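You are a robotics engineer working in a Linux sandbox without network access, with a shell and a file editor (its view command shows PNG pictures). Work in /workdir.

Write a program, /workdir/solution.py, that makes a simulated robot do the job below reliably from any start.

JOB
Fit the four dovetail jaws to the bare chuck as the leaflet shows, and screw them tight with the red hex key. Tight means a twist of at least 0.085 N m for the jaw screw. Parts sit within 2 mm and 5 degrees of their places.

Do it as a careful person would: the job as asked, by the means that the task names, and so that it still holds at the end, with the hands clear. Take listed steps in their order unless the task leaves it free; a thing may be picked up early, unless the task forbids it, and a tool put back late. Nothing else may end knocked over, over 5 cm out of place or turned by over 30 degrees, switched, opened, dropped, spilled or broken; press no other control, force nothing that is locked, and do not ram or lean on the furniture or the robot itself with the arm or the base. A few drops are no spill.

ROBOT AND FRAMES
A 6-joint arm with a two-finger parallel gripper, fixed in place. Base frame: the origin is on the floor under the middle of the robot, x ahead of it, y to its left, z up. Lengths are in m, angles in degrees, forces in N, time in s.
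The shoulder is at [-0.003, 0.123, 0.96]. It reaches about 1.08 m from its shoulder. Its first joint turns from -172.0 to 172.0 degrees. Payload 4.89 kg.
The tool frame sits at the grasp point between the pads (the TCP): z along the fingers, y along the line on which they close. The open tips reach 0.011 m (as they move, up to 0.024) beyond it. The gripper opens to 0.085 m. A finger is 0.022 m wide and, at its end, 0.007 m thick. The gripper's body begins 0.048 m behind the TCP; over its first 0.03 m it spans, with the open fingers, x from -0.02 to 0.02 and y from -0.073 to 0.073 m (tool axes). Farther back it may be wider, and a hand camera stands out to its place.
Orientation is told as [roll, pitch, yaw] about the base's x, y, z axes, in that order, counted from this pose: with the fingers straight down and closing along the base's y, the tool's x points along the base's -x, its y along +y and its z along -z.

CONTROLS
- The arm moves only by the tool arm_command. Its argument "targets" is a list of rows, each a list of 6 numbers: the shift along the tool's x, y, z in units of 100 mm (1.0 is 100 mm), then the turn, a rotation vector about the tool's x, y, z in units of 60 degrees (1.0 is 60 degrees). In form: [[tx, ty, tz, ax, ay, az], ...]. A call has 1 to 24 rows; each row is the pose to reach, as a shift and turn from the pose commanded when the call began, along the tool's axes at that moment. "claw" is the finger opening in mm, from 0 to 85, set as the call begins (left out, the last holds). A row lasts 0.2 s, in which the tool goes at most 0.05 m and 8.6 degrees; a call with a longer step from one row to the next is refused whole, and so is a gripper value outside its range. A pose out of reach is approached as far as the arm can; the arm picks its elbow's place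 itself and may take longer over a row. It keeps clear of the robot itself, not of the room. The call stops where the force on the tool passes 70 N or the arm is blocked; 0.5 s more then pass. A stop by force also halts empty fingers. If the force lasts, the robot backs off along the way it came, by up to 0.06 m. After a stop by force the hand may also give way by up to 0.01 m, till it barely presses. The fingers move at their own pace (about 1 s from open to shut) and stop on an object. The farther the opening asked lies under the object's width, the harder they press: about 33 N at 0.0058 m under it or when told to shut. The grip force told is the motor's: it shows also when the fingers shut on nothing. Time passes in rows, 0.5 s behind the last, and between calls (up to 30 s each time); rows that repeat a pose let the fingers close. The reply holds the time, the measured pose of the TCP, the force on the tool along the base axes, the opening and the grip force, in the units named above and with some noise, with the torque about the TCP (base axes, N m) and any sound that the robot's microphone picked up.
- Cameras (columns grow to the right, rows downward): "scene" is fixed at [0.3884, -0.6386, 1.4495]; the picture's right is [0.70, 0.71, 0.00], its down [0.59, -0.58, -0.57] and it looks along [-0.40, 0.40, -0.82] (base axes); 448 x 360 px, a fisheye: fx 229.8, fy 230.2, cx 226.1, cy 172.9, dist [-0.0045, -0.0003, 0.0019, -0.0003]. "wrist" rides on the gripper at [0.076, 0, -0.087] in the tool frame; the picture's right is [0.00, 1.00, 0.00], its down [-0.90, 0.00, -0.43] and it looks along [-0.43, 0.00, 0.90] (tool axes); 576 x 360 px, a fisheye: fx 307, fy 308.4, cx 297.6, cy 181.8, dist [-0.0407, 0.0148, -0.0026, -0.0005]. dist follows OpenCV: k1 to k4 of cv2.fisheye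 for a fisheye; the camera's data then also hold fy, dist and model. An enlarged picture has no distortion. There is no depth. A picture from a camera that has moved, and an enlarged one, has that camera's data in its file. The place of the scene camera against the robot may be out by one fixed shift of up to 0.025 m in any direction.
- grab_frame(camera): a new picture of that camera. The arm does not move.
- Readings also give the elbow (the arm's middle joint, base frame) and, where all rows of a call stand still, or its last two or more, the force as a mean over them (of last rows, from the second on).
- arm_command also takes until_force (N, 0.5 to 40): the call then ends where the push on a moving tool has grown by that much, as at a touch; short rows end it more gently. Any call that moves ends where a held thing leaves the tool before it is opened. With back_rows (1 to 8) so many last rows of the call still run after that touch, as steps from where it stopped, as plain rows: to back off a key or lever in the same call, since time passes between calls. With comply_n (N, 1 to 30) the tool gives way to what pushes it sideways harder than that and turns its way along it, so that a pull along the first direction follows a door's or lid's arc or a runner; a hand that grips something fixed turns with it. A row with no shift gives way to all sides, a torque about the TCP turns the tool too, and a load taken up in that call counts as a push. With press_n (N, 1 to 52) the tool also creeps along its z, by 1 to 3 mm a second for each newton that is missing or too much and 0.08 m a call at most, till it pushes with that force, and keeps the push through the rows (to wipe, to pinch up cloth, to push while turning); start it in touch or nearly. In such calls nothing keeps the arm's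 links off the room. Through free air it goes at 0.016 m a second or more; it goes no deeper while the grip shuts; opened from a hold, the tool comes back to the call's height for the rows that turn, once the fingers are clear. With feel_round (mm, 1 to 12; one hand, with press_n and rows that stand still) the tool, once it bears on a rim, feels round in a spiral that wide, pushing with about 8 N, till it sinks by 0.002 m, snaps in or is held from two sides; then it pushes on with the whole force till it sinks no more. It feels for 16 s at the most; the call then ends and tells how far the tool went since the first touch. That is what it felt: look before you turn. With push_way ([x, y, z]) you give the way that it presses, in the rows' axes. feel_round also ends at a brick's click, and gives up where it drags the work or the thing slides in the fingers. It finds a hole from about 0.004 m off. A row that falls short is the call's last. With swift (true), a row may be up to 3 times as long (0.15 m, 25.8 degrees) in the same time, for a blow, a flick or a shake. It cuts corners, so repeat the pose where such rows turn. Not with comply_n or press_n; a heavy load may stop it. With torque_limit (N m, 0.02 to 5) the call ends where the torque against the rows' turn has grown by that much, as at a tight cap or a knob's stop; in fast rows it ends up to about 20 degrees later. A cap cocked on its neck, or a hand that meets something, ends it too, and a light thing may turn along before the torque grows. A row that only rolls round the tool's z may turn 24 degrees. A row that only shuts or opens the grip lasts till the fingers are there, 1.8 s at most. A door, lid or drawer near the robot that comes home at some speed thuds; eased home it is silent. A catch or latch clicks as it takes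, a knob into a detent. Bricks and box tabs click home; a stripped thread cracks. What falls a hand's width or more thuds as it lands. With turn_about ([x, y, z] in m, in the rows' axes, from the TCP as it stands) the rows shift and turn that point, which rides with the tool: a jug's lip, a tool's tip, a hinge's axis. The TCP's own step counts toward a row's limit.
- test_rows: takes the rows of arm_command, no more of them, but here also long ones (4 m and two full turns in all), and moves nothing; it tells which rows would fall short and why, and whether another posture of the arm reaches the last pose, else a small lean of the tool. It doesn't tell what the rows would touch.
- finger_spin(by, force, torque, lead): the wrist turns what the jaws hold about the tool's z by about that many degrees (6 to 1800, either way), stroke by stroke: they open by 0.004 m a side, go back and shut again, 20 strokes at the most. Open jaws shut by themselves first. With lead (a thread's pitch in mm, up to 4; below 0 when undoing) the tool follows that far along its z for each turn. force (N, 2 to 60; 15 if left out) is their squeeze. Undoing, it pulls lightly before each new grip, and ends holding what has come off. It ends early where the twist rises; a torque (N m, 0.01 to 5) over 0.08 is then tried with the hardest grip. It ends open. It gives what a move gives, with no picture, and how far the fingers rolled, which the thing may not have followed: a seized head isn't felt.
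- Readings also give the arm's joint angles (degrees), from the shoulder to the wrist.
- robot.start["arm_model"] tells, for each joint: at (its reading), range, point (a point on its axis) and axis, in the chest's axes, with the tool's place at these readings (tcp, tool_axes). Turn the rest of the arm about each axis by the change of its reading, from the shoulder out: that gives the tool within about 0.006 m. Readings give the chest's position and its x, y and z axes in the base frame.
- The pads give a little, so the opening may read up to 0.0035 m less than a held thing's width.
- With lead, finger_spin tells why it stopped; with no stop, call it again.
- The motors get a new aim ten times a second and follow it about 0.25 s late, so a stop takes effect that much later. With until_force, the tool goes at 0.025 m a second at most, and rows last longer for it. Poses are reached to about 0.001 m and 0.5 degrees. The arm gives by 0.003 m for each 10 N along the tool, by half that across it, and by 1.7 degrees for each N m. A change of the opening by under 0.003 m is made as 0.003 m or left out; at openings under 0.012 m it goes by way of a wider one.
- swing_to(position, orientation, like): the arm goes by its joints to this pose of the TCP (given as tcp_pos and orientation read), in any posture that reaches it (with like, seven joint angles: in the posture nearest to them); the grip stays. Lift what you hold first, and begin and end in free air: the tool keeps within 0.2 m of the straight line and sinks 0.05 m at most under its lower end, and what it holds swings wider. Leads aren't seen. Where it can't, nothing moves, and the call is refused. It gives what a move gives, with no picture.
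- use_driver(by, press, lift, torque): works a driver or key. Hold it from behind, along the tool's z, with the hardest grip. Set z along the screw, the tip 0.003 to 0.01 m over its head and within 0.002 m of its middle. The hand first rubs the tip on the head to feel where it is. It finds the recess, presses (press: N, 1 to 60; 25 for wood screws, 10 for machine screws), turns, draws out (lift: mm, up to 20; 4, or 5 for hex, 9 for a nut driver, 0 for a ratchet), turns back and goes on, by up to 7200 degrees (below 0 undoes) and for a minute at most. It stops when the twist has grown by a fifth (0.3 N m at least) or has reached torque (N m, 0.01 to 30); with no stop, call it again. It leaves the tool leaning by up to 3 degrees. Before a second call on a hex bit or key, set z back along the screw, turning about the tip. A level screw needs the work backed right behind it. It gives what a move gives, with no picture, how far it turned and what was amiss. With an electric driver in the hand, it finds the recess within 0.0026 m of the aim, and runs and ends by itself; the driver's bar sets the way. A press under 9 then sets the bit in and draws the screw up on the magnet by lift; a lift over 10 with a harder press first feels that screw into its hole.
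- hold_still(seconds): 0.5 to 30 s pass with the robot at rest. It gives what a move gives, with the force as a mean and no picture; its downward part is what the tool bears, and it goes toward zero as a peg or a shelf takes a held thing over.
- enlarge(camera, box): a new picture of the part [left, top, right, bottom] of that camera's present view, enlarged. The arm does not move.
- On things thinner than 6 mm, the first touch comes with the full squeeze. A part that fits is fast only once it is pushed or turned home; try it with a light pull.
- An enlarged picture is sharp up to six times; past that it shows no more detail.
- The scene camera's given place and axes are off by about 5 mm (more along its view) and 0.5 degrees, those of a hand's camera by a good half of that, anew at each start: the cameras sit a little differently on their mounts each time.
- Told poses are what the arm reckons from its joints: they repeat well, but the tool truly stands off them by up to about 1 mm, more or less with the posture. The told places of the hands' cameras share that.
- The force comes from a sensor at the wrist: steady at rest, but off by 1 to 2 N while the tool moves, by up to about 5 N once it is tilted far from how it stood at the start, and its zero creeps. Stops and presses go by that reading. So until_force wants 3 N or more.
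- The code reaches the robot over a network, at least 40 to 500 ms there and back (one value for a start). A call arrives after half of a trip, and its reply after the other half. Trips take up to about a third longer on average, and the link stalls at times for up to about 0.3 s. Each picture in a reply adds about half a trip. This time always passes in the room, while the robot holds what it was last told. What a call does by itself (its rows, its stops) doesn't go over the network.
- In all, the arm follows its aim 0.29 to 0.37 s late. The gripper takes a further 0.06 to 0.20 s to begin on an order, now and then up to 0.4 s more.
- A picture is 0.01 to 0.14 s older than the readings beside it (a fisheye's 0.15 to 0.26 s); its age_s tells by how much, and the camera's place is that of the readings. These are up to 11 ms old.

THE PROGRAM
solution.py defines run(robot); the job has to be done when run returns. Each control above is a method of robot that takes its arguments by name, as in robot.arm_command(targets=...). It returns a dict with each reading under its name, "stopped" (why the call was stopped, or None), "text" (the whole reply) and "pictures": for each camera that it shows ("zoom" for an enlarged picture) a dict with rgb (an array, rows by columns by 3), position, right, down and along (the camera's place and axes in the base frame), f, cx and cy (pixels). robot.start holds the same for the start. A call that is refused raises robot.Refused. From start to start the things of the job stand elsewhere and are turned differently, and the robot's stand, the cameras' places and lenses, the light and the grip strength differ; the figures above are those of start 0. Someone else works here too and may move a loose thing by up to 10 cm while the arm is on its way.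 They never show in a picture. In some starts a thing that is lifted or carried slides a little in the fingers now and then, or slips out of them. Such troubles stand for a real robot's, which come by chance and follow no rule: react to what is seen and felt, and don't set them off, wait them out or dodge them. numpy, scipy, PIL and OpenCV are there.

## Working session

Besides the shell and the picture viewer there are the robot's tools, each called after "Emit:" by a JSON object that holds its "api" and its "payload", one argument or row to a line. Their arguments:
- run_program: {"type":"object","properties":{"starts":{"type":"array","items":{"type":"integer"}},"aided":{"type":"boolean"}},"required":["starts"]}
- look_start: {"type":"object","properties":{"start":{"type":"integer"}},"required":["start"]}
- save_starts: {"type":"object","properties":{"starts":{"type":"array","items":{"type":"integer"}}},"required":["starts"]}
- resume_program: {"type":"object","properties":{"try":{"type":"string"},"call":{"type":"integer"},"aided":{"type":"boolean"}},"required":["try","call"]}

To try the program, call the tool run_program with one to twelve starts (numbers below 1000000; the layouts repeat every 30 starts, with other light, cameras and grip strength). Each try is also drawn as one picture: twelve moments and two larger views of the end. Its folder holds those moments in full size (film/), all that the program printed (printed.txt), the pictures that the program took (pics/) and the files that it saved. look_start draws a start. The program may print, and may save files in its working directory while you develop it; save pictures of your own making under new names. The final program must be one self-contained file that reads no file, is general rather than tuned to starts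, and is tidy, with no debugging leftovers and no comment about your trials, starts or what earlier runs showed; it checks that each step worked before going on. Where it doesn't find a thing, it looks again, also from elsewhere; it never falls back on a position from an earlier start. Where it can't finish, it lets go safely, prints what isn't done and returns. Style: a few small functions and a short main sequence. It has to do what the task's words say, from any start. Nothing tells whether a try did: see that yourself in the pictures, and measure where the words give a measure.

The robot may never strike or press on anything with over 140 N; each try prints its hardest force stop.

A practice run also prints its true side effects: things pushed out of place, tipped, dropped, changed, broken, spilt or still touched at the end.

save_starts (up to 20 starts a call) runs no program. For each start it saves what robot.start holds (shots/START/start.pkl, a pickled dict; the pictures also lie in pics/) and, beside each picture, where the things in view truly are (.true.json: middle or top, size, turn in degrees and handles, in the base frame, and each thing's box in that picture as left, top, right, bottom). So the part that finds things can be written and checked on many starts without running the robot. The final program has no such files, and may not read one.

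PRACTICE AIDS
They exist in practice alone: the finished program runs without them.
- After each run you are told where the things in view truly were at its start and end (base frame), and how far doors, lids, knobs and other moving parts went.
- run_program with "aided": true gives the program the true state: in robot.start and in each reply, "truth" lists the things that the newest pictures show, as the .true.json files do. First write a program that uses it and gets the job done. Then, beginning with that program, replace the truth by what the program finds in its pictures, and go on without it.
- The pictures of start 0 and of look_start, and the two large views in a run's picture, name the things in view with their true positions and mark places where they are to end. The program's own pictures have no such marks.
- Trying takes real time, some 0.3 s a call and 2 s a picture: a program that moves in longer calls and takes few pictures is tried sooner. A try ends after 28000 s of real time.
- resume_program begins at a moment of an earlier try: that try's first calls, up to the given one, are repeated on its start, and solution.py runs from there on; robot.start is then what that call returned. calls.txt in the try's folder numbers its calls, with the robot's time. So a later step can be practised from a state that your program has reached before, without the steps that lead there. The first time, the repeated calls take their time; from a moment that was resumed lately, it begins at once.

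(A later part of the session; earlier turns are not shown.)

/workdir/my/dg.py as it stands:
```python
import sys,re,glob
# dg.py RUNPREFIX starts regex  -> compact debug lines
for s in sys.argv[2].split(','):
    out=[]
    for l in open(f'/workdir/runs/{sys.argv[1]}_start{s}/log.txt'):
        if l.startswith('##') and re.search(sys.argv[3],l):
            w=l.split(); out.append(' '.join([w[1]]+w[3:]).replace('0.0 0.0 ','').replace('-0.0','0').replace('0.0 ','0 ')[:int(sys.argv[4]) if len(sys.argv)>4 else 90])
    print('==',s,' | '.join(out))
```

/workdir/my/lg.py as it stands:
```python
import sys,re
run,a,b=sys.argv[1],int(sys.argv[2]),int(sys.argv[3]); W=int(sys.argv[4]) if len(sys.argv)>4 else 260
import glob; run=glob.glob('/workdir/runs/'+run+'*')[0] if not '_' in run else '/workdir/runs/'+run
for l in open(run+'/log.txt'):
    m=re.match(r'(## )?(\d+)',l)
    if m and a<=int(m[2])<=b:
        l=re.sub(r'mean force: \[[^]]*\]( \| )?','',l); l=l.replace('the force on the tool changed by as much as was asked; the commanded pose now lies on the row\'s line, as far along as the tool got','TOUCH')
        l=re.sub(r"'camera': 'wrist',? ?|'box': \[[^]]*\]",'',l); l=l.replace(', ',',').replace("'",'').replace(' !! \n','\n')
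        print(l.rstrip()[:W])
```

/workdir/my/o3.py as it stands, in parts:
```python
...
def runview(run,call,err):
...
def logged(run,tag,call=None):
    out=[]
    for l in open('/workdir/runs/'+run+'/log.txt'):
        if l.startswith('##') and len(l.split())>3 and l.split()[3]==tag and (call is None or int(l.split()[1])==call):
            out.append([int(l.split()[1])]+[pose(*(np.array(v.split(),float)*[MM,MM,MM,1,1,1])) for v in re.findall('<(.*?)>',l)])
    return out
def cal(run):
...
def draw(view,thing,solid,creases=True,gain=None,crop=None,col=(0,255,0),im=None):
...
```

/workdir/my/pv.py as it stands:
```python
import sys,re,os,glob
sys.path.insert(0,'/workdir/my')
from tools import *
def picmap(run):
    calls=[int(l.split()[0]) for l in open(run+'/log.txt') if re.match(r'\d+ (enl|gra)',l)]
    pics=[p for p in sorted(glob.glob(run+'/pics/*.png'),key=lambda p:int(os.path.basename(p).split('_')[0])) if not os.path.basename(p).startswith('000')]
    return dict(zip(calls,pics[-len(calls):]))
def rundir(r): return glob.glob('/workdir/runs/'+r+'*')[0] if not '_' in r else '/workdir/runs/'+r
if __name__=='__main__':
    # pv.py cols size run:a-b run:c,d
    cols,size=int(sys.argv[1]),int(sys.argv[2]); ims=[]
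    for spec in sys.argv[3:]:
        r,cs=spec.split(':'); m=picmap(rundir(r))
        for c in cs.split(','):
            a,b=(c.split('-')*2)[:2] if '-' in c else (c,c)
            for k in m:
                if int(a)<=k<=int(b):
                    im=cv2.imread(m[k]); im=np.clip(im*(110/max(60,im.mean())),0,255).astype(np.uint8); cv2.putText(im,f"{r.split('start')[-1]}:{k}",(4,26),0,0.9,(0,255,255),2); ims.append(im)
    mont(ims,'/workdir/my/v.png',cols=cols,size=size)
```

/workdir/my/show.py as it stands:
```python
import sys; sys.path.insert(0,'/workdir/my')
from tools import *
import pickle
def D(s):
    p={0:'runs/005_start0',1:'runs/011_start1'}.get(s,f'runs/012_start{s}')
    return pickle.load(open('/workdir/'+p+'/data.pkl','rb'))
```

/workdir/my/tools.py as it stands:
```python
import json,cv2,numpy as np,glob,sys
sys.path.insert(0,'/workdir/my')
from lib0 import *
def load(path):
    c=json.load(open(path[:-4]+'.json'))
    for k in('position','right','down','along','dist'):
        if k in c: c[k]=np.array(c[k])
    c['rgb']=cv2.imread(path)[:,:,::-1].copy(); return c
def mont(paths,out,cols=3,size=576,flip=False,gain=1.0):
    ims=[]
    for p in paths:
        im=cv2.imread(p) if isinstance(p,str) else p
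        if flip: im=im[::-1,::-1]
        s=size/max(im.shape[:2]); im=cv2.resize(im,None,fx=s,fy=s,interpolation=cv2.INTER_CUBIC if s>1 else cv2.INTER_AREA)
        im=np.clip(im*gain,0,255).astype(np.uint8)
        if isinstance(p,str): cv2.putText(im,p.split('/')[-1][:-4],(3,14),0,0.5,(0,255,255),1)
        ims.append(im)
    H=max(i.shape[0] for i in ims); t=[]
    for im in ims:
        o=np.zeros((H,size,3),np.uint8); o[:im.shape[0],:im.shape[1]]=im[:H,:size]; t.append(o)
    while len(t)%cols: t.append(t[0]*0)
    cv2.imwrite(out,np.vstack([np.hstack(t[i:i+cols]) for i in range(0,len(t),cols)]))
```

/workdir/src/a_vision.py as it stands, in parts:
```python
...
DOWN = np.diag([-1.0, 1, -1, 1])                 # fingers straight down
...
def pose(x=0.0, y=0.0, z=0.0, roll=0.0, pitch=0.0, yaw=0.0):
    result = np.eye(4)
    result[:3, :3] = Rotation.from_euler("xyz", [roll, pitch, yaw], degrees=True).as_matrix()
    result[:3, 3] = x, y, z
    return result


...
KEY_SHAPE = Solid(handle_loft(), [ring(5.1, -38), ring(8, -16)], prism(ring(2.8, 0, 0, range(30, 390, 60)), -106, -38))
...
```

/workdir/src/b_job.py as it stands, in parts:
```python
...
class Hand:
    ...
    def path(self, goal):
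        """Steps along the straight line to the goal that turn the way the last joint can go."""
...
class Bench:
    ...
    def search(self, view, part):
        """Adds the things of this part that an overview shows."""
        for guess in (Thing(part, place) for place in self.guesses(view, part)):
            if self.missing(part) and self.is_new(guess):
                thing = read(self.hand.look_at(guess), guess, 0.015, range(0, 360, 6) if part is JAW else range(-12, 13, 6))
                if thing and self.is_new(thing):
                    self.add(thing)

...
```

```bash
cd /workdir; python3 my/pv.py 4 400 019_start16:1-23
```

```text
(no output)
```

View /workdir/my/v.png

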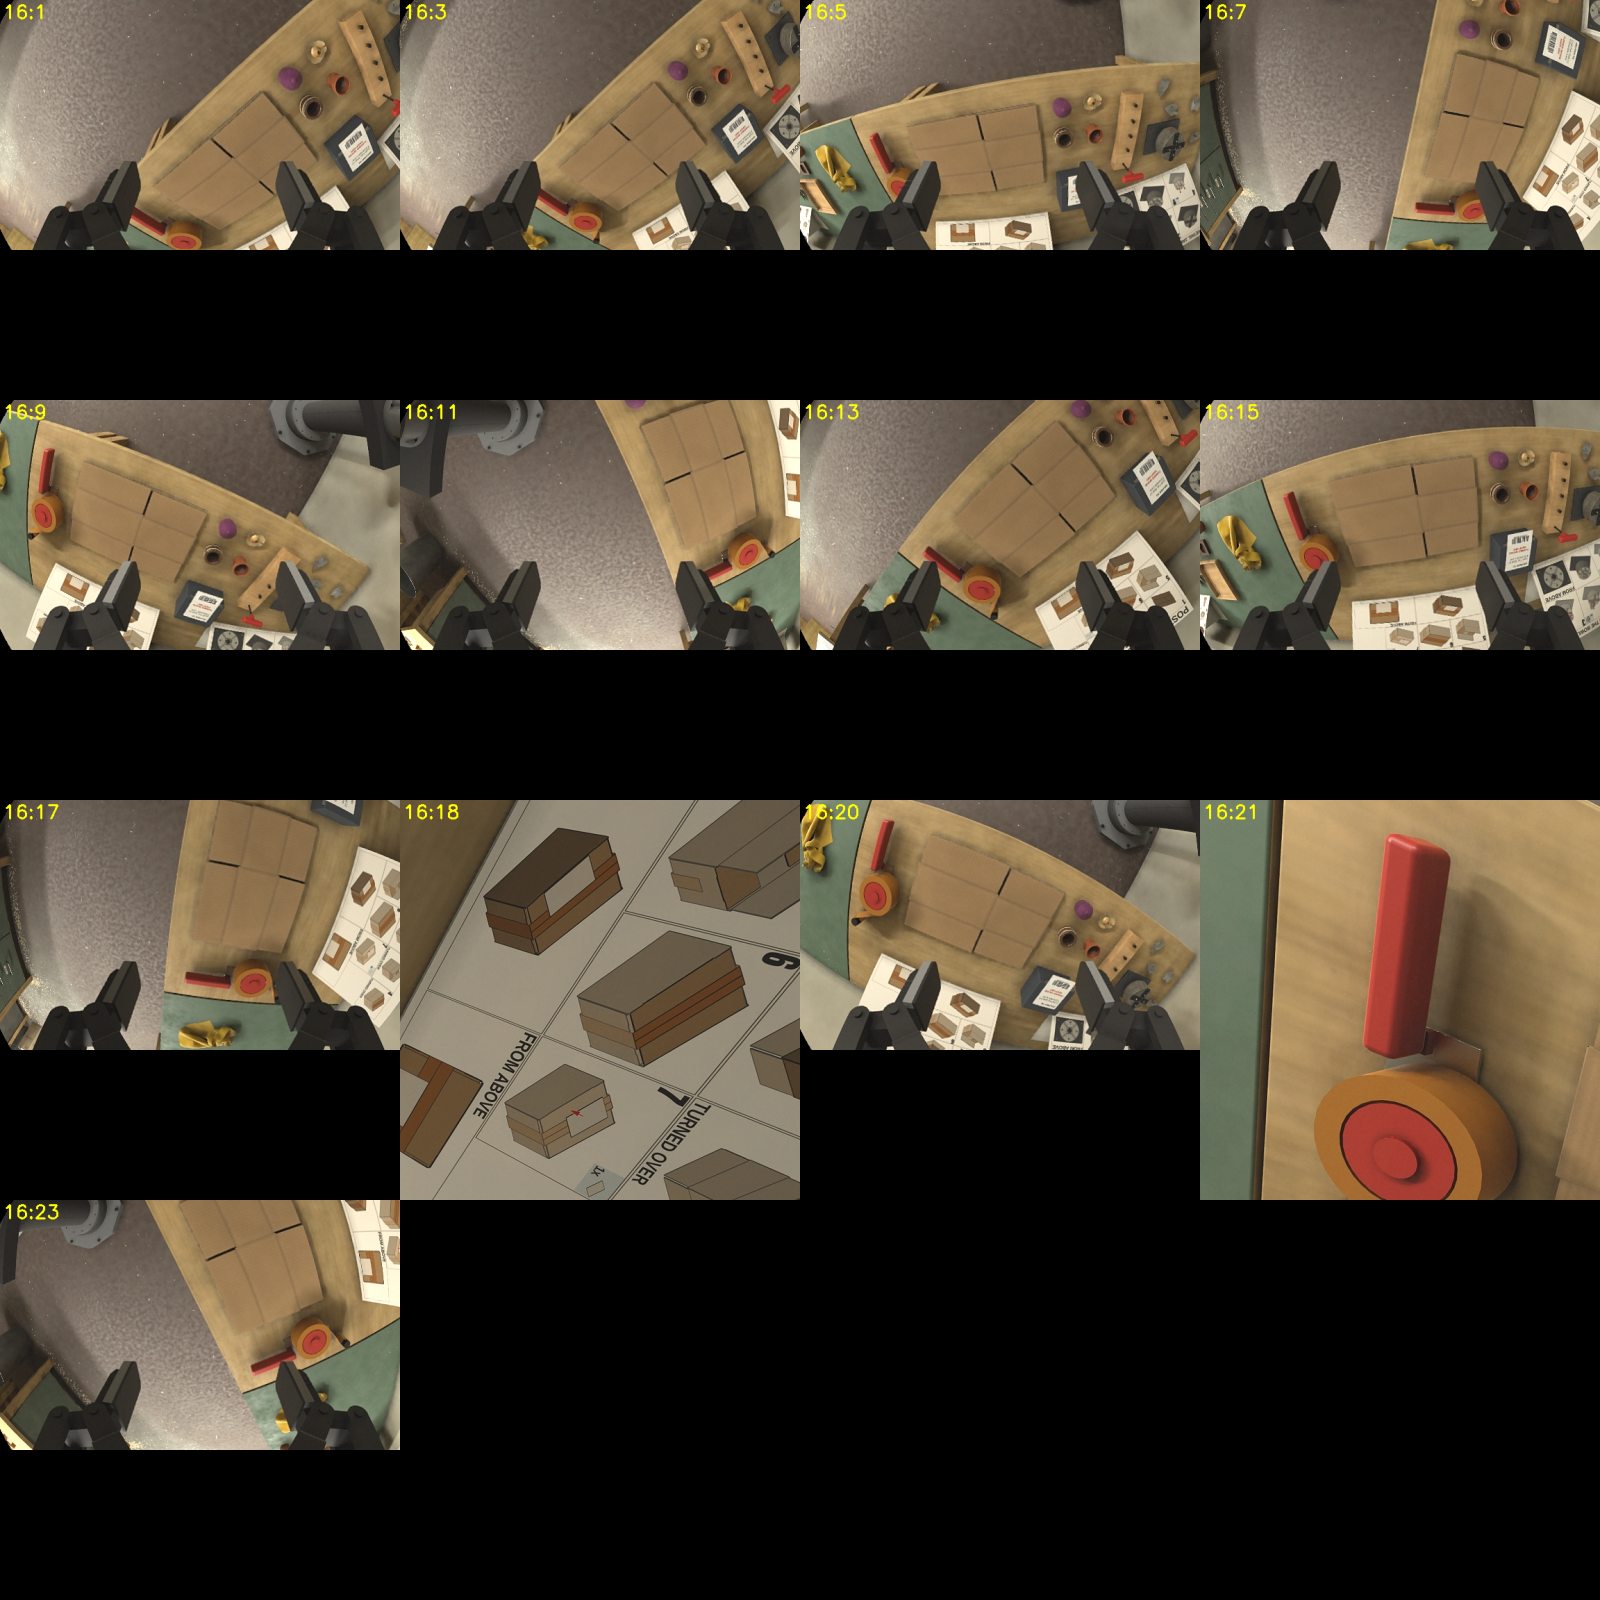

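```bash
cd /workdir; python3 my/dg.py 019 10 'tip|head|key hole|touch key|felt|stuck|measure key' 100 | cut -c1-4000 | tr '|' '\n' | tail -32; python3 my/dg.py 019 15,18 'read key|key hole|touch key' 50 | cut -c1-900; python3 my/lg.py 019_start19 400 407 330; python3 my/lg.py 019_start6 108 115 200;
```

```text
 301 measure key (0.900 0.780 0.680 0.850 0.780 0.590 0.840 0.620 0.540) <0.7 -0.2 -0.5 -0.6 -1.1 0.3 
 305 measure key (0.900 0.750 0.900 0.900 0.790 0.900 0.780 0.610 0.630) <0.7 -0.1 -0.5 -0.7 -1.1 0.3 
 305 tip (-1.145 1.021 93.476) 
 311 head (0.610 -0.124 -4.580) 
 316 measure key (0.800 0.780 0.580 0.850 0.830 0.860 0.820 0.850 0.630) <1.6 0 2.6 -0.8 -3.4 0.3> 
 316 tip (-3.931 1.230 96.419) 
 320 key hole 0.815 <-0.5 -0.2 0 0.0> 
 322 measure key (0.630 0.650 0.580 0.680 0.640 0.610 0.780 0.730 0.640) <-0.8 0 10.1 -0.8 -3.5 0.3> 
 329 touch key (-1.678 0.509 25.524) 
 330 felt (-1.679 -2.367 25.564) 
 330 stuck (-1.679 -2.367 25.564) 
 332 measure key (0.780 0.660 0.750 0.860 0.750 0.820 0.670 0.750 0.730) <-1.0 0 10.2 -0.8 -3.6 0.3> 
 339 touch key (-1.457 0.563 25.451) 
 340 felt (-0.640 -2.783 25.461) 
 340 stuck (-0.640 -2.783 25.461) 
 342 measure key (0.770 0.660 0.770 0.790 0.720 0.830 0.750 0.730 0.680) <-1.0 -0.1 10.2 -0.8 -3.5 0. 
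 349 touch key (-1.799 0.358 25.349) 
 350 felt (-0.730 -3.588 25.367) 
 350 stuck (-0.730 -3.588 25.367) 
 354 key hole 0.814 <-0.2 0.0> 
 356 measure key (0.750 0.620 0.640 0.790 0.720 0.680 0.760 0.740 0.600) <-1.0 0 10.2 -0.7 -3.6 0.3> 
 363 touch key (-2.049 0.289 25.204) 
 364 felt (-1.759 -3.351 25.048) 
 364 stuck (-1.759 -3.351 25.048) 
 366 measure key (0.720 0.690 0.810 0.780 0.710 0.860 0.740 0.740 0.720) <-0.9 0 10.2 -0.7 -3.5 0.3> 
 373 touch key (-1.638 0.162 25.071) 
 374 felt (-2.083 -3.160 24.968) 
 374 stuck (-2.083 -3.160 24.968) 
 376 measure key (0.750 0.640 0.810 0.830 0.730 0.860 0.780 0.710 0.730) <-1.0 0 10.2 -0.7 -3.3 0.3> 
 383 touch key (-1.466 -0.534 25.007) 
 384 felt (-1.524 -2.866 24.936) 
 384 stuck (-1.524 -2.866 24.936)
== 15 24 read key 0.892 0.693 <745.9 -109.7 850 93.0> | 170 read key 0.897 0.681 <745.5 -109.8 850 93.0> | 297 read key 0.803 0.950 <747.7 -109.5 850 93.1> | 429 key hole 0.882 <-0.3 -2.6 0 0.0> | 438 touch key (0.078 -0.114 -1.218) | 445 read key 0.825 0.950 <749.8 -109.5 850 92.3> | 535 key hole 0.892 <0.6 -0.2 0 0.0> | 544 touch key (0.178 0.035 -1.260) | 552 read key 0.886 0.417 <743.7 -111.1 850 91.9> | 555 read key 0.420 0.252 <522.4 -154.9 850 101.7> | 558 read key 0.547 0.228 <472.8 -194.7 850 106.5> | 559 read key 0.469 0.223 <535.1 -132.3 850 89.5> | 562 read key 0.899 0.441 <744.3 -111.1 850 91.7> | 565 read key 0.920 0.417 <742.5 -111.3 850 90.9> | 566 read key 0.403 0.231 <519.2 -181.5 850 117.0> | 578 read key 0.915 0.332 <746.2 -113.6 850 89.4> | 581 read key 0.427 0.295 <520.4 -143.7 850 96.4> | 584 read key 0.543 0.259 <472.8 -194.1 850 108.6> | 585 read key 0.471 0.196 
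== 18 24 read key 0.907 0.680 <747.5 58.0 850 93.8> | 155 read key 0.895 0.698 <747.8 57.7 850 93.7> | 282 read key 0.807 1.000 <748.5 57.9 850 94.0> | 438 key hole 0.883 <-0.5 -0.2 0 0.0> | 447 touch key (0.492 -0.632 -0.807) | 454 read key 0.821 1.000 <748.3 58.2 850 93.7> | 496 key hole 0.888 <0.3 0.2 0 0.0> | 505 touch key (-0.306 -0.307 -0.908) | 513 read key 0.902 0.472 <747.2 55.4 850 91.5> | 516 read key 0.429 0.171 <568.7 8.0 850 100.2> | 519 read key 0.488 0.177 <519.4 -41.9 850 110.8> | 520 read key 0.463 0.201 <582.7 21.4 850 85.3> | 523 read key 0.897 0.488 <748.1 51.3 850 92.2> | 526 read key 0.903 0.366 <747.9 51.2 850 89.5> | 527 read key 0.406 0.207 <569.6 -28.7 850 115.7> | 539 read key 0.911 0.454 <747.1 55.8 850 91.1> | 542 read key 0.429 0.160 <569.0 8.0 850 100.5> | 545 read key 0.464 0.204 <582.8 21.3 850 85.3> | 546 read key 0.488 0.199 <519.6 -41.7 850 106.5> | 5
400 arm {n: 2} t858.9 p[0.6811,0.1135,0.9341] o[0.0,0.0,-0.5] F[-0.3,0.3,-0.4] T[-0.03,-0.04,-0.02] w0.0156 g33.2 j6 -1.4
401 use {by: 2000,press: 10,lift: 5,torque: 0.15} t917.1 p[0.6786,0.1124,0.9317] o[-0.2,-0.6,-137.8] F[-0.7,-0.2,-0.1] T[0.04,-0.11,-0.02] w0.0156 g33.5 j6 136.0 !! turned: 795.0
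402 arm {n: 2} t918.2 p[0.6782,0.1127,0.9567] o[-0.2,-0.6,-137.9] F[-0.9,-0.4,0.2] T[0.07,-0.12,-0.02] w0.0156 g33.1 j6 136.0
403 arm {n: 2} t919.3 p[0.678,0.1125,0.9657] o[-0.2,-0.6,-137.9] F[-0.1,0.5,0.3] T[-0.05,-0.01,-0.02] w0.0156 g32.8 j6 136.0
404 arm {n: 19} t923.8 p[0.5905,0.1862,0.9747] o[-0.4,-0.2,-0.3] F[-0.6,-0.7,-0.3] T[0.13,-0.08,0.0] w0.0156 g32.2 j6 6.0
405 enl {} jaw [0.68,0.107,0.829] y90.0 t0 z[0.815,0.842]; jaw [0.68,0.042,0.829] y-90.0 t0 z[0.815,0.842]; jaw [0.713,0.075,0.829] y0.0 t0 z[0.815,0.842]; jaw [0.647,0.075,0.829] y180.0 t0 z[0.815,0.842]; screw [0.641,0.075,0.827] y180.0 t0 z[0.818,0.836]; screw [0.719,0.075,0.827] y151.0 t0 z[0.818,0.836]; screw [0.68,0.114,0.
## 405 t924 measure key (0.920 0.820 0.770 0.940 0.900 0.780 0.960 0.570 0.720) <-0.1 -0.1 0.2 -0.3 0.9 0.0>
## 405 t924 tip (1.365 0.447 94.209)
406 arm {n: 4} t925.9 p[0.6821,0.1124,0.9637] o[0.3,0.2,0.0] F[-0.8,0.5,0.7] T[-0.07,-0.13,-0.01] w0.0 g26.2 j6 -2.1 !! heard: thud,thud,thud | stopped in row 4: the held thing left the tool; the commanded pose is now the measured one
## 406 t926 MISHAP the key slipped out of the fingers
407 gra {} jaw [0.68,0.107,0.829] y90.0 t0 z[0.815,0.842]; jaw [0.68,0.042,0.829] y-90.0 t0 z[0.815,0.842]; jaw [0.713,0.075,0.829] y0.0 t0 z[0.815,0.842]; jaw [0.648,0.075,0.829] y179.0 t0 z[0.815,0.842]; screw [0.641,0.075,0.827] y180.0 t0 z[0.818,0.836]; screw [0.719,0.075,0.827] y151.0 t0 z[0.818,0.836]; screw [0.68,0.114,0.
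108 arm {n: 2} t180.3 p[0.6431,0.2624,0.8089] o[0.1,-0.3,54.7] F[0.9,-0.5,0.0] T[0.07,0.13,-0.02] w0.024 g0.1 j6 -42.7
109 arm {until_force: 8,n: 3} t182.7 p[0.6441,0.2617,0.779] o[0.1,-0.3,54.7] F[0.6,-0.8,0.3] T[0.11,0.09,0.0] w0.024 g0.2 j6 -42.8
110 arm {claw: 0,n: 1} t184.2 p[0.6442,0.2616,0.7792] o[0.0,-0.3,54.7] F[0.9,-1.0,0.6] T[0.04,0.05,0.0] w0.0128 g36.5 j6 -42.8
111 arm {n: 5} t186.2 p[0.6444,0.2618,0.8388] o[0.1,-0.3,54.7] F[0.5,-0.3,-1.3] T[0.04,0.08,-0.01] w0.0128 g36.7 j6 -42.8
112 enl {} jaw [0.921,0.209,0.753] y95.0 t0 z[0.74,0.767]; jaw [0.652,0.257,0.813] y-35.0 t1 z[0.8,0.827]; jaw [0.78,0.192,0.829] y-90.0 t0 z[0.815,0.842]; jaw [0.78,0.257,0.829] y90.0 t0 z[0.815,0.84
## 112 t186 measure jaw (0.800 0.790 0.790 0.790 0.780 0.800 0.580 0.410 0.780) <-0.0 -0.4 0.5 -0.2 -0.3 -0.4>
113 arm {n: 3} t188.7 p[0.6443,0.2616,0.9051] o[0.1,-0.3,54.7] F[0.5,-0.6,-1.6] T[0.1,0.09,-0.02] w0.0128 g36.8 j6 -42.8
114 arm {n: 6} t190.3 p[0.7599,0.2356,0.9056] o[0.2,0.2,80.1] F[0.0,-0.7,0.2] T[0.09,0.0,0.0] w0.0 g30.0 j6 -71.9 !! heard: thud | stopped in row 4: the held thing left the tool; the commanded pose is
## 114 t190 MISHAP the jaw slipped out of the fingers
115 gra {} jaw [0.921,0.209,0.753] y95.0 t0 z[0.74,0.767]; jaw [0.629,0.161,0.76] y10.0 t90 z[0.725,0.795]; jaw [0.78,0.192,0.829] y-90.0 t0 z[0.815,0.842]; jaw [0.78,0.257,0.829] y90.0 t0 z[0.815,0.8
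```

```bash
cd /workdir; python3 my/lg.py 019_start8 68 77 250; python3 my/lg.py 019_start17 104 113 250;  python3 my/lg.py 019_start15 548 575 150
```

```text
68 enl {} jaw [0.78,0.092,0.829] y-90.0 t0 z[0.815,0.842]; jaw [0.892,0.054,0.753] y162.0 t0 z[0.74,0.767]; jaw [0.576,0.19,0.753] y175.0 t0 z[0.74,0.767]; jaw [0.73,0.32,0.753] y119.0 t0 z[0.74,0.767]; rack [0.763,-0.053,0.758] y-92.0 t0 z[0.74,0.77
## 68 t124 read jaw 0.859 0.869 <745.5 291.7 740.0 0.0 0.0 118.7>
69 arm {claw: 24,n: 3} t126.6 p[0.7342,0.3129,0.8089] o[0.0,0.2,29.0] F[0.1,-0.5,0.5] T[0.05,0.01,0.0] w0.0236 g0.0 j6 -14.5
70 arm {n: 2} t127.9 p[0.7342,0.3129,0.8089] o[0.0,0.2,29.0] F[-0.1,-0.2,0.4] T[0.01,-0.01,0.01] w0.0236 g0.1 j6 -14.5
71 arm {n: 2} t129.2 p[0.7342,0.3129,0.8089] o[0.0,0.2,29.0] F[0.2,-0.2,0.3] T[0.01,0.02,0.0] w0.0236 g0.1 j6 -14.5
72 arm {n: 2} t130.5 p[0.7334,0.312,0.8088] o[0.0,0.2,29.0] F[0.1,-0.1,0.4] T[0.0,0.02,0.0] w0.0236 g0.0 j6 -14.5
73 arm {until_force: 8,n: 3} t132.8 p[0.7342,0.3122,0.7782] o[0.0,0.2,29.0] F[0.2,-0.1,0.0] T[0.0,0.03,-0.01] w0.0236 g0.1 j6 -14.5
74 arm {claw: 0,n: 1} t134.3 p[0.7342,0.3122,0.7782] o[0.0,0.2,29.0] F[0.1,-0.1,0.1] T[0.01,0.02,0.0] w0.0 g27.9 j6 -14.5
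75 arm {claw: 21,n: 1} t135.8 p[0.7342,0.3122,0.7782] o[0.0,0.2,29.0] F[0.2,0.1,0.1] T[-0.02,0.03,0.0] w0.0208 g0.1 j6 -14.5
76 arm {n: 4} t137.6 p[0.7349,0.3125,0.8283] o[0.0,0.2,29.0] F[0.2,-0.1,0.1] T[0.0,0.03,-0.02] w0.0208 g0.0 j6 -14.5
## 76 t138 MISHAP the fingers did not close on the jaw
77 gra {} jaw [0.78,0.092,0.829] y-90.0 t0 z[0.815,0.842]; jaw [0.892,0.054,0.753] y162.0 t0 z[0.74,0.767]; jaw [0.576,0.19,0.753] y175.0 t0 z[0.74,0.767]; jaw [0.792,0.305,0.753] y121.0 t0 z[0.74,0.767]; rack [0.763,-0.053,0.758] y-92.0 t0 z[0.74,0.
104 enl {} jaw [0.78,0.092,0.829] y-89.0 t0 z[0.815,0.842]; jaw [0.78,0.158,0.829] y89.0 t0 z[0.815,0.842]; jaw [0.604,0.156,0.753] y-47.0 t0 z[0.74,0.767]; jaw [0.931,0.088,0.753] y53.0 t0 z[0.74,0.767]; screw [0.73,-0.018,0.774] y174.0 t0 z[0.765,0
## 104 t166 read jaw 0.845 0.885 <581.4 179.5 740.0 0.0 0.0 -47.3>
105 arm {claw: 24,n: 3} t168.2 p[0.5979,0.1619,0.8087] o[0.1,-0.1,42.9] F[0.6,-0.1,0.2] T[0.0,0.09,0.02] w0.024 g0.0 j6 -39.9
106 arm {n: 2} t169.6 p[0.5979,0.1619,0.8089] o[0.1,-0.1,42.9] F[0.6,-0.1,0.2] T[0.01,0.08,0.01] w0.024 g0.1 j6 -39.9
107 arm {n: 2} t170.9 p[0.5969,0.1628,0.8089] o[0.0,-0.1,42.9] F[-0.1,0.0,0.2] T[0.0,-0.03,0.02] w0.024 g0.1 j6 -39.8
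108 arm {n: 2} t172.3 p[0.5981,0.1617,0.8086] o[0.1,-0.1,42.9] F[0.2,0.0,-0.2] T[0.0,0.03,0.0] w0.024 g0.0 j6 -40.0
109 arm {until_force: 8,n: 3} t174.6 p[0.5968,0.1616,0.7788] o[0.1,-0.1,42.9] F[0.2,-0.4,0.1] T[0.06,0.03,0.01] w0.024 g0.0 j6 -40.0
110 arm {claw: 0,n: 1} t176.3 p[0.5968,0.1616,0.7788] o[0.1,-0.1,42.9] F[0.4,-0.2,0.1] T[0.03,0.06,0.01] w0.0 g19.5 j6 -40.0
111 arm {claw: 21,n: 1} t178.1 p[0.5968,0.1616,0.7788] o[0.1,-0.1,42.9] F[0.6,-0.3,0.2] T[0.03,0.09,0.02] w0.0208 g0.1 j6 -40.0
112 arm {n: 4} t179.9 p[0.5969,0.1618,0.8286] o[0.0,-0.1,42.9] F[-0.2,-0.4,-0.5] T[0.04,-0.02,-0.03] w0.0208 g0.1 j6 -40.0
## 112 t180 MISHAP the fingers did not close on the jaw
113 gra {} jaw [0.78,0.092,0.829] y-89.0 t0 z[0.815,0.842]; jaw [0.78,0.158,0.829] y89.0 t0 z[0.815,0.842]; jaw [0.632,0.063,0.753] y-50.0 t0 z[0.74,0.767]; jaw [0.931,0.088,0.753] y53.0 t0 z[0.74,0.767]; screw [0.73,-0.018,0.774] y174.0 t0 z[0.765,0
548 arm {n: 2} t1554.8 p[0.748,-0.1085,0.9045] o[-0.4,1.0,-87.1] F[-0.2,0.5,-0.6] T[-0.11,0.01,-0.02] w0.0272 g0.1 j6 66.7
549 arm {n: 12} t1558.0 p[0.6304,0.1031,1.1006] o[0.1,-0.2,-0.4] F[-0.1,0.5,-0.6] T[-0.12,0.0,0.0] w0.0272 g0.1 j6 -2.7
550 arm {claw: 85,n: 1} t1559.7 p[0.6305,0.103,1.1005] o[0.1,-0.1,-0.5] F[0.1,0.7,-0.5] T[-0.14,0.02,-0.01] w0.0853 g0.0 j6 -2.7
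551 gra {} jaw [0.597,0.075,0.829] y-180.0 t0 z[0.815,0.842]; jaw [0.663,0.074,0.829] y0.0 t0 z[0.815,0.842]; jaw [0.63,0.042,0.829] y-90.0 t0 z[0.815
552 enl {} jaw [0.597,0.075,0.829] y-180.0 t0 z[0.815,0.842]; jaw [0.663,0.074,0.829] y0.0 t0 z[0.815,0.842]; jaw [0.63,0.042,0.829] y-90.0 t0 z[0.815
## 552 t1560 read key 0.886 0.417 <743.7 -111.1 850.0 0.0 0.0 91.9>
553 arm {n: 6} t1562.7 p[0.4513,0.1044,1.0996] o[0.1,0.1,-0.4] F[-0.4,0.2,-0.7] T[-0.06,-0.03,0.01] w0.0853 g0.0 j6 -4.0
554 gra {} jaw [0.597,0.075,0.829] y-180.0 t0 z[0.815,0.842]; jaw [0.663,0.074,0.829] y0.0 t0 z[0.815,0.842]; jaw [0.63,0.042,0.829] y-90.0 t0 z[0.815
555 enl {} jaw [0.597,0.075,0.829] y-180.0 t0 z[0.815,0.842]; jaw [0.663,0.074,0.829] y0.0 t0 z[0.815,0.842]; jaw [0.63,0.042,0.829] y-90.0 t0 z[0.815
## 555 t1563 read key 0.420 0.252 <522.4 -154.9 850.0 0.0 0.0 101.7>
556 arm {n: 5} t1565.6 p[0.5318,0.2147,1.0998] o[0.0,0.2,-0.4] F[-0.8,0.5,-0.2] T[-0.11,-0.1,0.01] w0.0853 g0.0 j6 9.9
557 gra {} jaw [0.597,0.075,0.829] y-180.0 t0 z[0.815,0.842]; jaw [0.663,0.074,0.829] y0.0 t0 z[0.815,0.842]; jaw [0.63,0.042,0.829] y-90.0 t0 z[0.815
558 enl {} jaw [0.597,0.075,0.829] y-180.0 t0 z[0.815,0.842]; jaw [0.663,0.074,0.829] y0.0 t0 z[0.815,0.842]; jaw [0.63,0.042,0.829] y-90.0 t0 z[0.815
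## 558 t1566 read key 0.547 0.228 <472.8 -194.7 850.0 0.0 0.0 106.5>
559 enl {} jaw [0.597,0.075,0.829] y-180.0 t0 z[0.815,0.842]; jaw [0.663,0.074,0.829] y0.0 t0 z[0.815,0.842]; jaw [0.63,0.042,0.829] y-90.0 t0 z[0.815
## 559 t1566 read key 0.469 0.223 <535.1 -132.3 850.0 0.0 0.0 89.5>
560 arm {n: 8} t1569.2 p[0.6311,-0.047,1.1011] o[0.1,-0.1,-0.4] F[-0.3,0.8,-0.5] T[-0.17,0.0,-0.02] w0.0853 g0.1 j6 -17.9
561 gra {} jaw [0.597,0.075,0.829] y-180.0 t0 z[0.815,0.842]; jaw [0.663,0.074,0.829] y0.0 t0 z[0.815,0.842]; jaw [0.63,0.042,0.829] y-90.0 t0 z[0.815
562 enl {} jaw [0.597,0.075,0.829] y-180.0 t0 z[0.815,0.842]; jaw [0.663,0.074,0.829] y0.0 t0 z[0.815,0.842]; jaw [0.63,0.042,0.829] y-90.0 t0 z[0.815
## 562 t1569 read key 0.899 0.441 <744.3 -111.1 850.0 0.0 0.0 91.7>
563 arm {n: 7} t1572.3 p[0.4301,-0.0247,1.0995] o[-0.3,-0.1,-0.4] F[-0.4,0.3,-0.8] T[-0.06,-0.04,0.0] w0.0853 g0.2 j6 -24.4
564 gra {} jaw [0.597,0.075,0.829] y-180.0 t0 z[0.815,0.842]; jaw [0.663,0.074,0.829] y0.0 t0 z[0.815,0.842]; jaw [0.63,0.042,0.829] y-90.0 t0 z[0.815
565 enl {} jaw [0.597,0.075,0.829] y-180.0 t0 z[0.815,0.842]; jaw [0.663,0.074,0.829] y0.0 t0 z[0.815,0.842]; jaw [0.63,0.042,0.829] y-90.0 t0 z[0.815
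## 565 t1572 read key 0.920 0.417 <742.5 -111.3 850.0 0.0 0.0 90.9>
566 enl {} jaw [0.597,0.075,0.829] y-180.0 t0 z[0.815,0.842]; jaw [0.663,0.074,0.829] y0.0 t0 z[0.815,0.842]; jaw [0.63,0.042,0.829] y-90.0 t0 z[0.815
## 566 t1572 read key 0.403 0.231 <519.2 -181.5 850.0 0.0 0.0 117.0>
567 arm {n: 8} t1575.9 p[0.5786,-0.1184,0.9052] o[-0.1,-0.1,3.1] F[-0.6,0.5,0.0] T[-0.12,-0.06,0.01] w0.0853 g0.0 j6 -30.5
568 arm {claw: 76,n: 4} t1577.4 p[0.5789,-0.1172,0.8116] o[0.0,0.1,3.1] F[-0.4,0.5,-0.5] T[-0.11,-0.03,0.01] w0.0765 g0.1 j6 -30.4
569 arm {until_force: 8,n: 3} t1579.9 p[0.578,-0.1181,0.7728] o[0.0,0.1,3.1] F[-0.5,0.3,-0.2] T[-0.11,-0.05,0.0] w0.0765 g0.1 j6 -30.5
570 arm {claw: 56,n: 1} t1581.3 p[0.578,-0.1183,0.7731] o[-0.1,0.1,3.1] F[0.4,-0.6,1.1] T[-0.02,0.04,-0.02] w0.06 g19.6 j6 -30.5
571 arm {until_force: 15,n: 2} t1582.4 p[0.5779,-0.1182,0.773] o[0.0,0.1,3.0] F[-1.9,1.6,4.6] T[0.04,0.0,-0.05] w0.06 g19.8 j6 -30.5
572 arm {claw: 76,n: 1} t1583.8 p[0.5778,-0.1181,0.772] o[0.0,0.1,3.0] F[-0.5,0.3,-0.1] T[-0.08,-0.04,0.01] w0.076 g0.1 j6 -30.5
573 arm {n: 4} t1585.4 p[0.578,-0.1182,0.8225] o[0.0,0.1,3.0] F[-0.6,1.1,-0.5] T[-0.19,-0.07,-0.02] w0.076 g0.0 j6 -30.5
574 arm {n: 4} t1586.9 p[0.578,-0.1182,0.9051] o[0.0,0.1,3.0] F[-0.5,0.8,-0.6] T[-0.17,-0.05,-0.03] w0.076 g0.1 j6 -30.5
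575 arm {n: 9} t1589.5 p[0.6305,0.1026,1.1008] o[0.1,0.0,-0.1] F[-0.5,0.3,-0.5] T[-0.08,-0.05,0.0] w0.076 g0.0 j6 -3.1
```

```bash
cd /workdir; python3 my/lg.py 019_start10 311 331 175 | cut -c1-175; cat > my/t20.py <<'E'
from o3 import *
R='019_start10'; ch,err=cal(R); ims=[]
G=pose(z=-0.012)@DOWN
for c in (305,316,322,332):
    v=runview(R,c,err); m=logged(R,'measure',c)[0][1]
    ims.append(draw(v,v.tool@m@inv(G),KEY_SHAPE))
v=runview(R,320,err); ims.append(v.lens['rgb'][:,:,::-1].copy())
ims.append(runview(R,352,err).lens['rgb'][:,:,::-1].copy())
mont(ims,'/workdir/my/v.png',cols=3,size=520)
E
cd my; python3 t20.py
```

```text
311 arm {until_force: 3,n: 3} t534.0 p[0.7801,-0.014,0.9249] o[-0.2,0.2,0.0] F[1.3,0.1,1.6] T[-0.01,0.11,0.02] w0.0156 g40.9 j6 -11.7 !! stopped in row 3: TOUCH
## 311 t534 head (0.610 -0.124 -4.580)
312 arm {n: 2} t535.4 p[0.7798,-0.0139,0.931] o[-0.2,0.3,0.0] F[1.5,0.1,0.1] T[-0.03,0.21,0.0] w0.0156 g40.1 j6 -11.7
313 use {by: 2000,press: 10,lift: 5,torque: 0.15} t596.6 p[0.7794,-0.013,0.9341] o[0.1,0.1,-149.6] F[1.2,-0.2,-0.2] T[0.04,0.17,-0.01] w0.0156 g40.9 j6 137.8 !! turned: 380.0
314 arm {n: 2} t598.0 p[0.7802,-0.0133,0.9596] o[-0.1,-0.1,-149.6] F[1.3,-0.9,-0.2] T[0.12,0.17,-0.01] w0.0156 g40.7 j6 137.8
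315 arm {n: 20} t602.9 p[0.6895,0.1354,0.9749] o[-0.1,0.1,0.1] F[1.3,-0.6,0.7] T[0.08,0.19,0.01] w0.0156 g40.7 j6 0.0
316 enl {} jaw [0.747,0.025,0.829] y180.0 t0 z[0.815,0.842]; jaw [0.78,0.057,0.829] y89.0 t0 z[0.815,0.842]; jaw [0.813,0.025,0.829] y0.0 t0 z[0.815,0.842]; jaw [0.78,-0.007,0
## 316 t603 measure key (0.800 0.780 0.580 0.850 0.830 0.860 0.820 0.850 0.630) <1.6 -0.0 2.6 -0.8 -3.4 0.3>
## 316 t603 tip (-3.931 1.230 96.419)
317 arm {n: 10} t606.9 p[0.8964,-0.0756,0.9646] o[-0.4,3.3,-64.9] F[1.2,0.2,0.4] T[-0.03,0.19,0.02] w0.0156 g40.6 j6 49.9
318 arm {n: 2} t608.3 p[0.9177,-0.0762,0.9653] o[-0.8,3.6,-64.9] F[0.8,-0.4,0.0] T[0.05,0.1,0.01] w0.0156 g40.3 j6 50.2
319 arm {n: 3} t609.9 p[0.9171,-0.0761,0.8967] o[-1.0,3.0,-64.9] F[0.8,0.0,0.7] T[0.01,0.09,0.03] w0.0156 g40.4 j6 50.3
320 enl {} jaw [0.747,0.025,0.829] y180.0 t0 z[0.815,0.842]; jaw [0.78,0.057,0.829] y89.0 t0 z[0.815,0.842]; jaw [0.813,0.025,0.829] y0.0 t0 z[0.815,0.842]; jaw [0.78,-0.007,0
## 320 t610 key hole 0.815 <-0.5 -0.2 0.0 0.0 0.0 0.0>
321 arm {n: 2} t611.9 p[0.9178,-0.0773,0.8975] o[-0.6,3.5,-64.9] F[1.0,-0.2,0.7] T[0.02,0.14,0.01] w0.0156 g40.7 j6 50.1
322 enl {} jaw [0.747,0.025,0.829] y180.0 t0 z[0.815,0.842]; jaw [0.78,0.057,0.829] y89.0 t0 z[0.815,0.842]; jaw [0.813,0.025,0.829] y0.0 t0 z[0.815,0.842]; jaw [0.78,-0.007,0
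## 322 t612 measure key (0.630 0.650 0.580 0.680 0.640 0.610 0.780 0.730 0.640) <-0.8 -0.0 10.1 -0.8 -3.5 0.3>
323 arm {n: 2} t614.3 p[0.9162,-0.0758,0.899] o[-0.6,3.5,-64.9] F[1.2,-0.5,0.2] T[0.06,0.16,0.02] w0.0156 g40.8 j6 50.2
324 arm {until_force: 4,n: 3} t616.4 p[0.9167,-0.0747,0.8783] o[-0.6,3.4,-64.9] F[1.1,-0.2,0.6] T[0.03,0.15,0.04] w0.0156 g40.9 j6 50.2
325 arm {n: 2} t617.8 p[0.9162,-0.0759,0.878] o[-1.0,3.8,-65.4] F[0.9,-0.3,0.7] T[0.04,0.12,0.0] w0.0156 g41.5 j6 50.7
326 arm {n: 2} t619.3 p[0.9174,-0.0749,0.8777] o[-1.0,3.8,-65.4] F[1.1,-0.1,1.1] T[-0.01,0.15,0.01] w0.0156 g40.9 j6 50.7
327 arm {n: 2} t620.7 p[0.9174,-0.0757,0.8788] o[-1.0,3.8,-65.4] F[0.6,-0.2,0.8] T[0.02,0.08,0.01] w0.0156 g40.9 j6 50.7
328 arm {n: 2} t622.1 p[0.9172,-0.0755,0.8774] o[-1.0,3.8,-65.4] F[0.6,0.1,0.4] T[-0.03,0.07,0.01] w0.0156 g40.6 j6 50.7
329 arm {until_force: 4,n: 3} t623.5 p[0.9172,-0.0755,0.8737] o[-1.0,3.8,-65.4] F[1.5,0.0,1.4] T[-0.03,0.14,0.02] w0.0156 g40.7 j6 50.7 !! stopped in row 1: TOUCH
## 329 t624 touch key (-1.678 0.509 25.524)
330 arm {press_n: 6,feel_round: 3,n: 4} t641.1 p[0.9195,-0.0747,0.8737] o[-0.8,3.9,-65.5] F[0.2,1.4,7.2] T[0.2,0.35,0.01] w0.0156 g40.1 j6 50.8 !! the tool went since the firs
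## 330 t641 felt (-1.679 -2.367 25.564)
## 330 t641 stuck (-1.679 -2.367 25.564)
331 arm {n: 3} t642.8 p[0.9195,-0.0753,0.9014] o[-0.9,3.7,-65.5] F[1.4,-0.3,-0.7] T[0.06,0.2,-0.01] w0.0156 g41.0 j6 50.9
```

View /workdir/my/v.png

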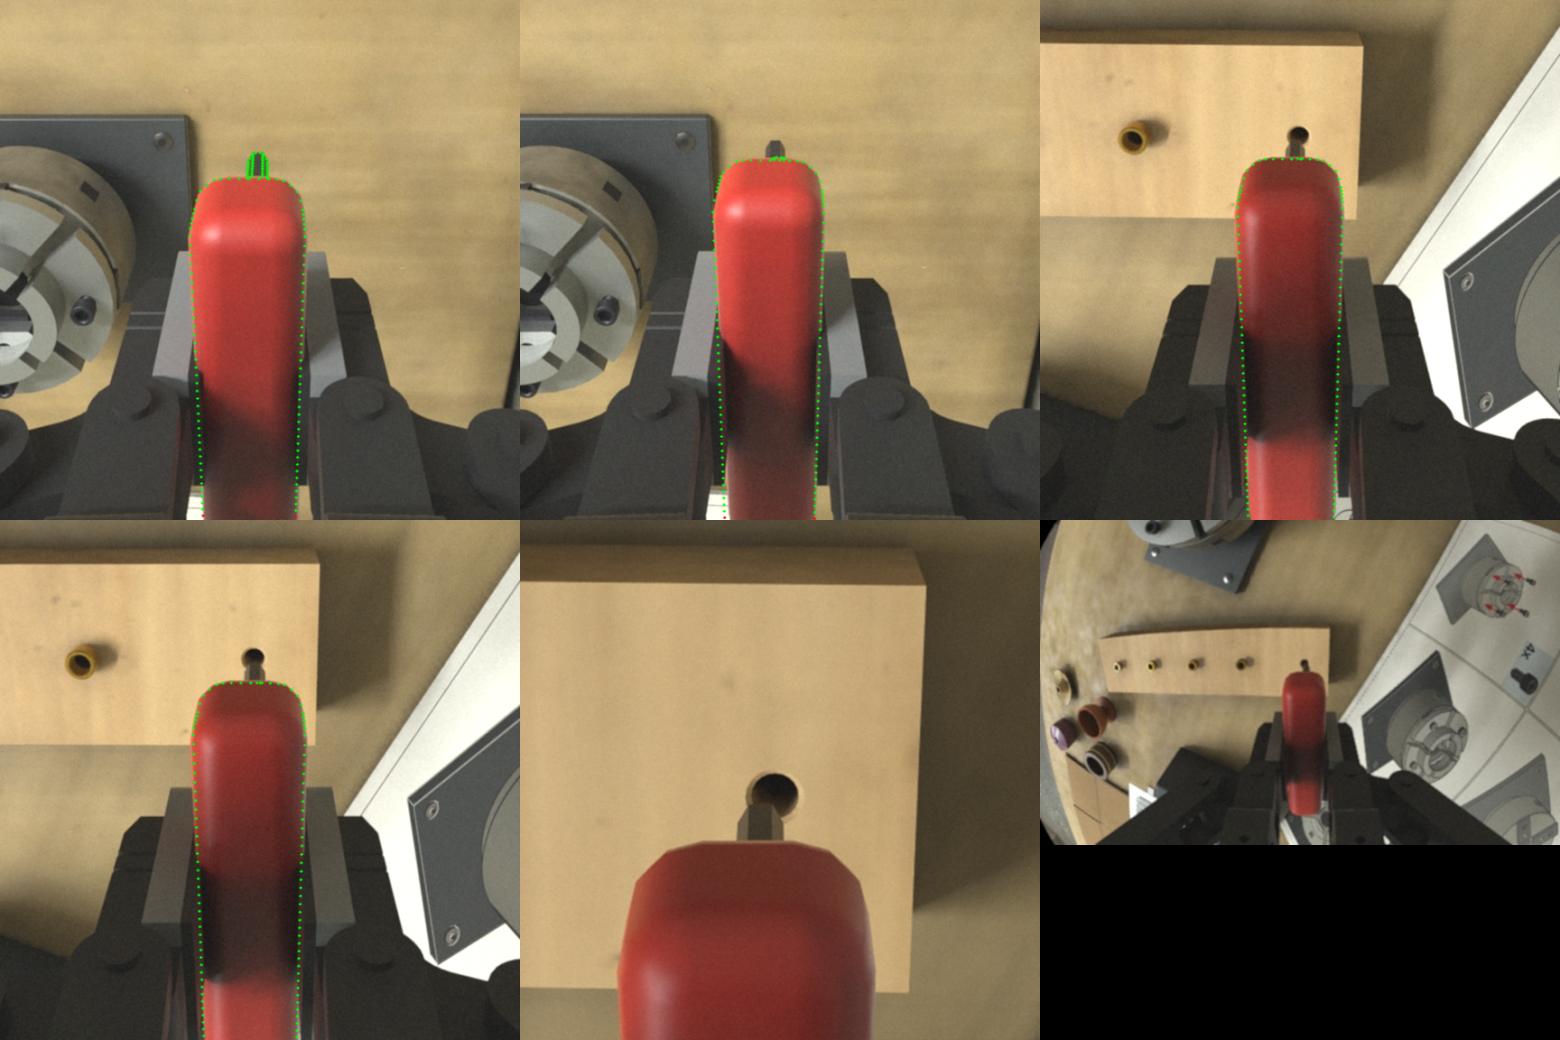

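```bash
cd /workdir/my; grep -l "" ../runs/01[2-5]*/log.txt >/dev/null; cat > t21.py <<'E'
from o3 import *
ims=[]
G=pose(z=-0.012)@DOWN
R='019_start10'; ch,err=cal(R); v=runview(R,352,err); print(runview(R,305,err).image.shape, v.lens['f'])
def big(v,T):
    im=draw(v,T,KEY_SHAPE); return cv2.resize(im[130:360,190:410],None,fx=3,fy=3,interpolation=cv2.INTER_CUBIC)
ims.append(cv2.resize(v.lens['rgb'][130:360,190:410,::-1],None,fx=3,fy=3,interpolation=cv2.INTER_CUBIC))
for R in ('014_start0','014_start3','014_start5','015_start0','013_start5','018_start3'):
    if not os.path.exists(f'/workdir/runs/{R}/log.txt'): continue
    w=0
    for l in open(f'/workdir/runs/{R}/log.txt'):
        k=re.search(r' w([\d.]+) g',l)
        if k: w=float(k[1])
        if re.match(r'\d+ gra',l) and abs(w-0.0156)<0.001:
            c=int(l.split()[0]); print(R,c); v=runview(R,c,err); ims.append(cv2.resize(v.lens['rgb'][130:360,190:410,::-1],None,fx=3,fy=3,interpolation=cv2.INTER_CUBIC)); break
mont(ims[:3],'/workdir/my/v.png',cols=3,size=500)
E
python3 t21.py
```

```text
(576, 576, 3) 307.0
```

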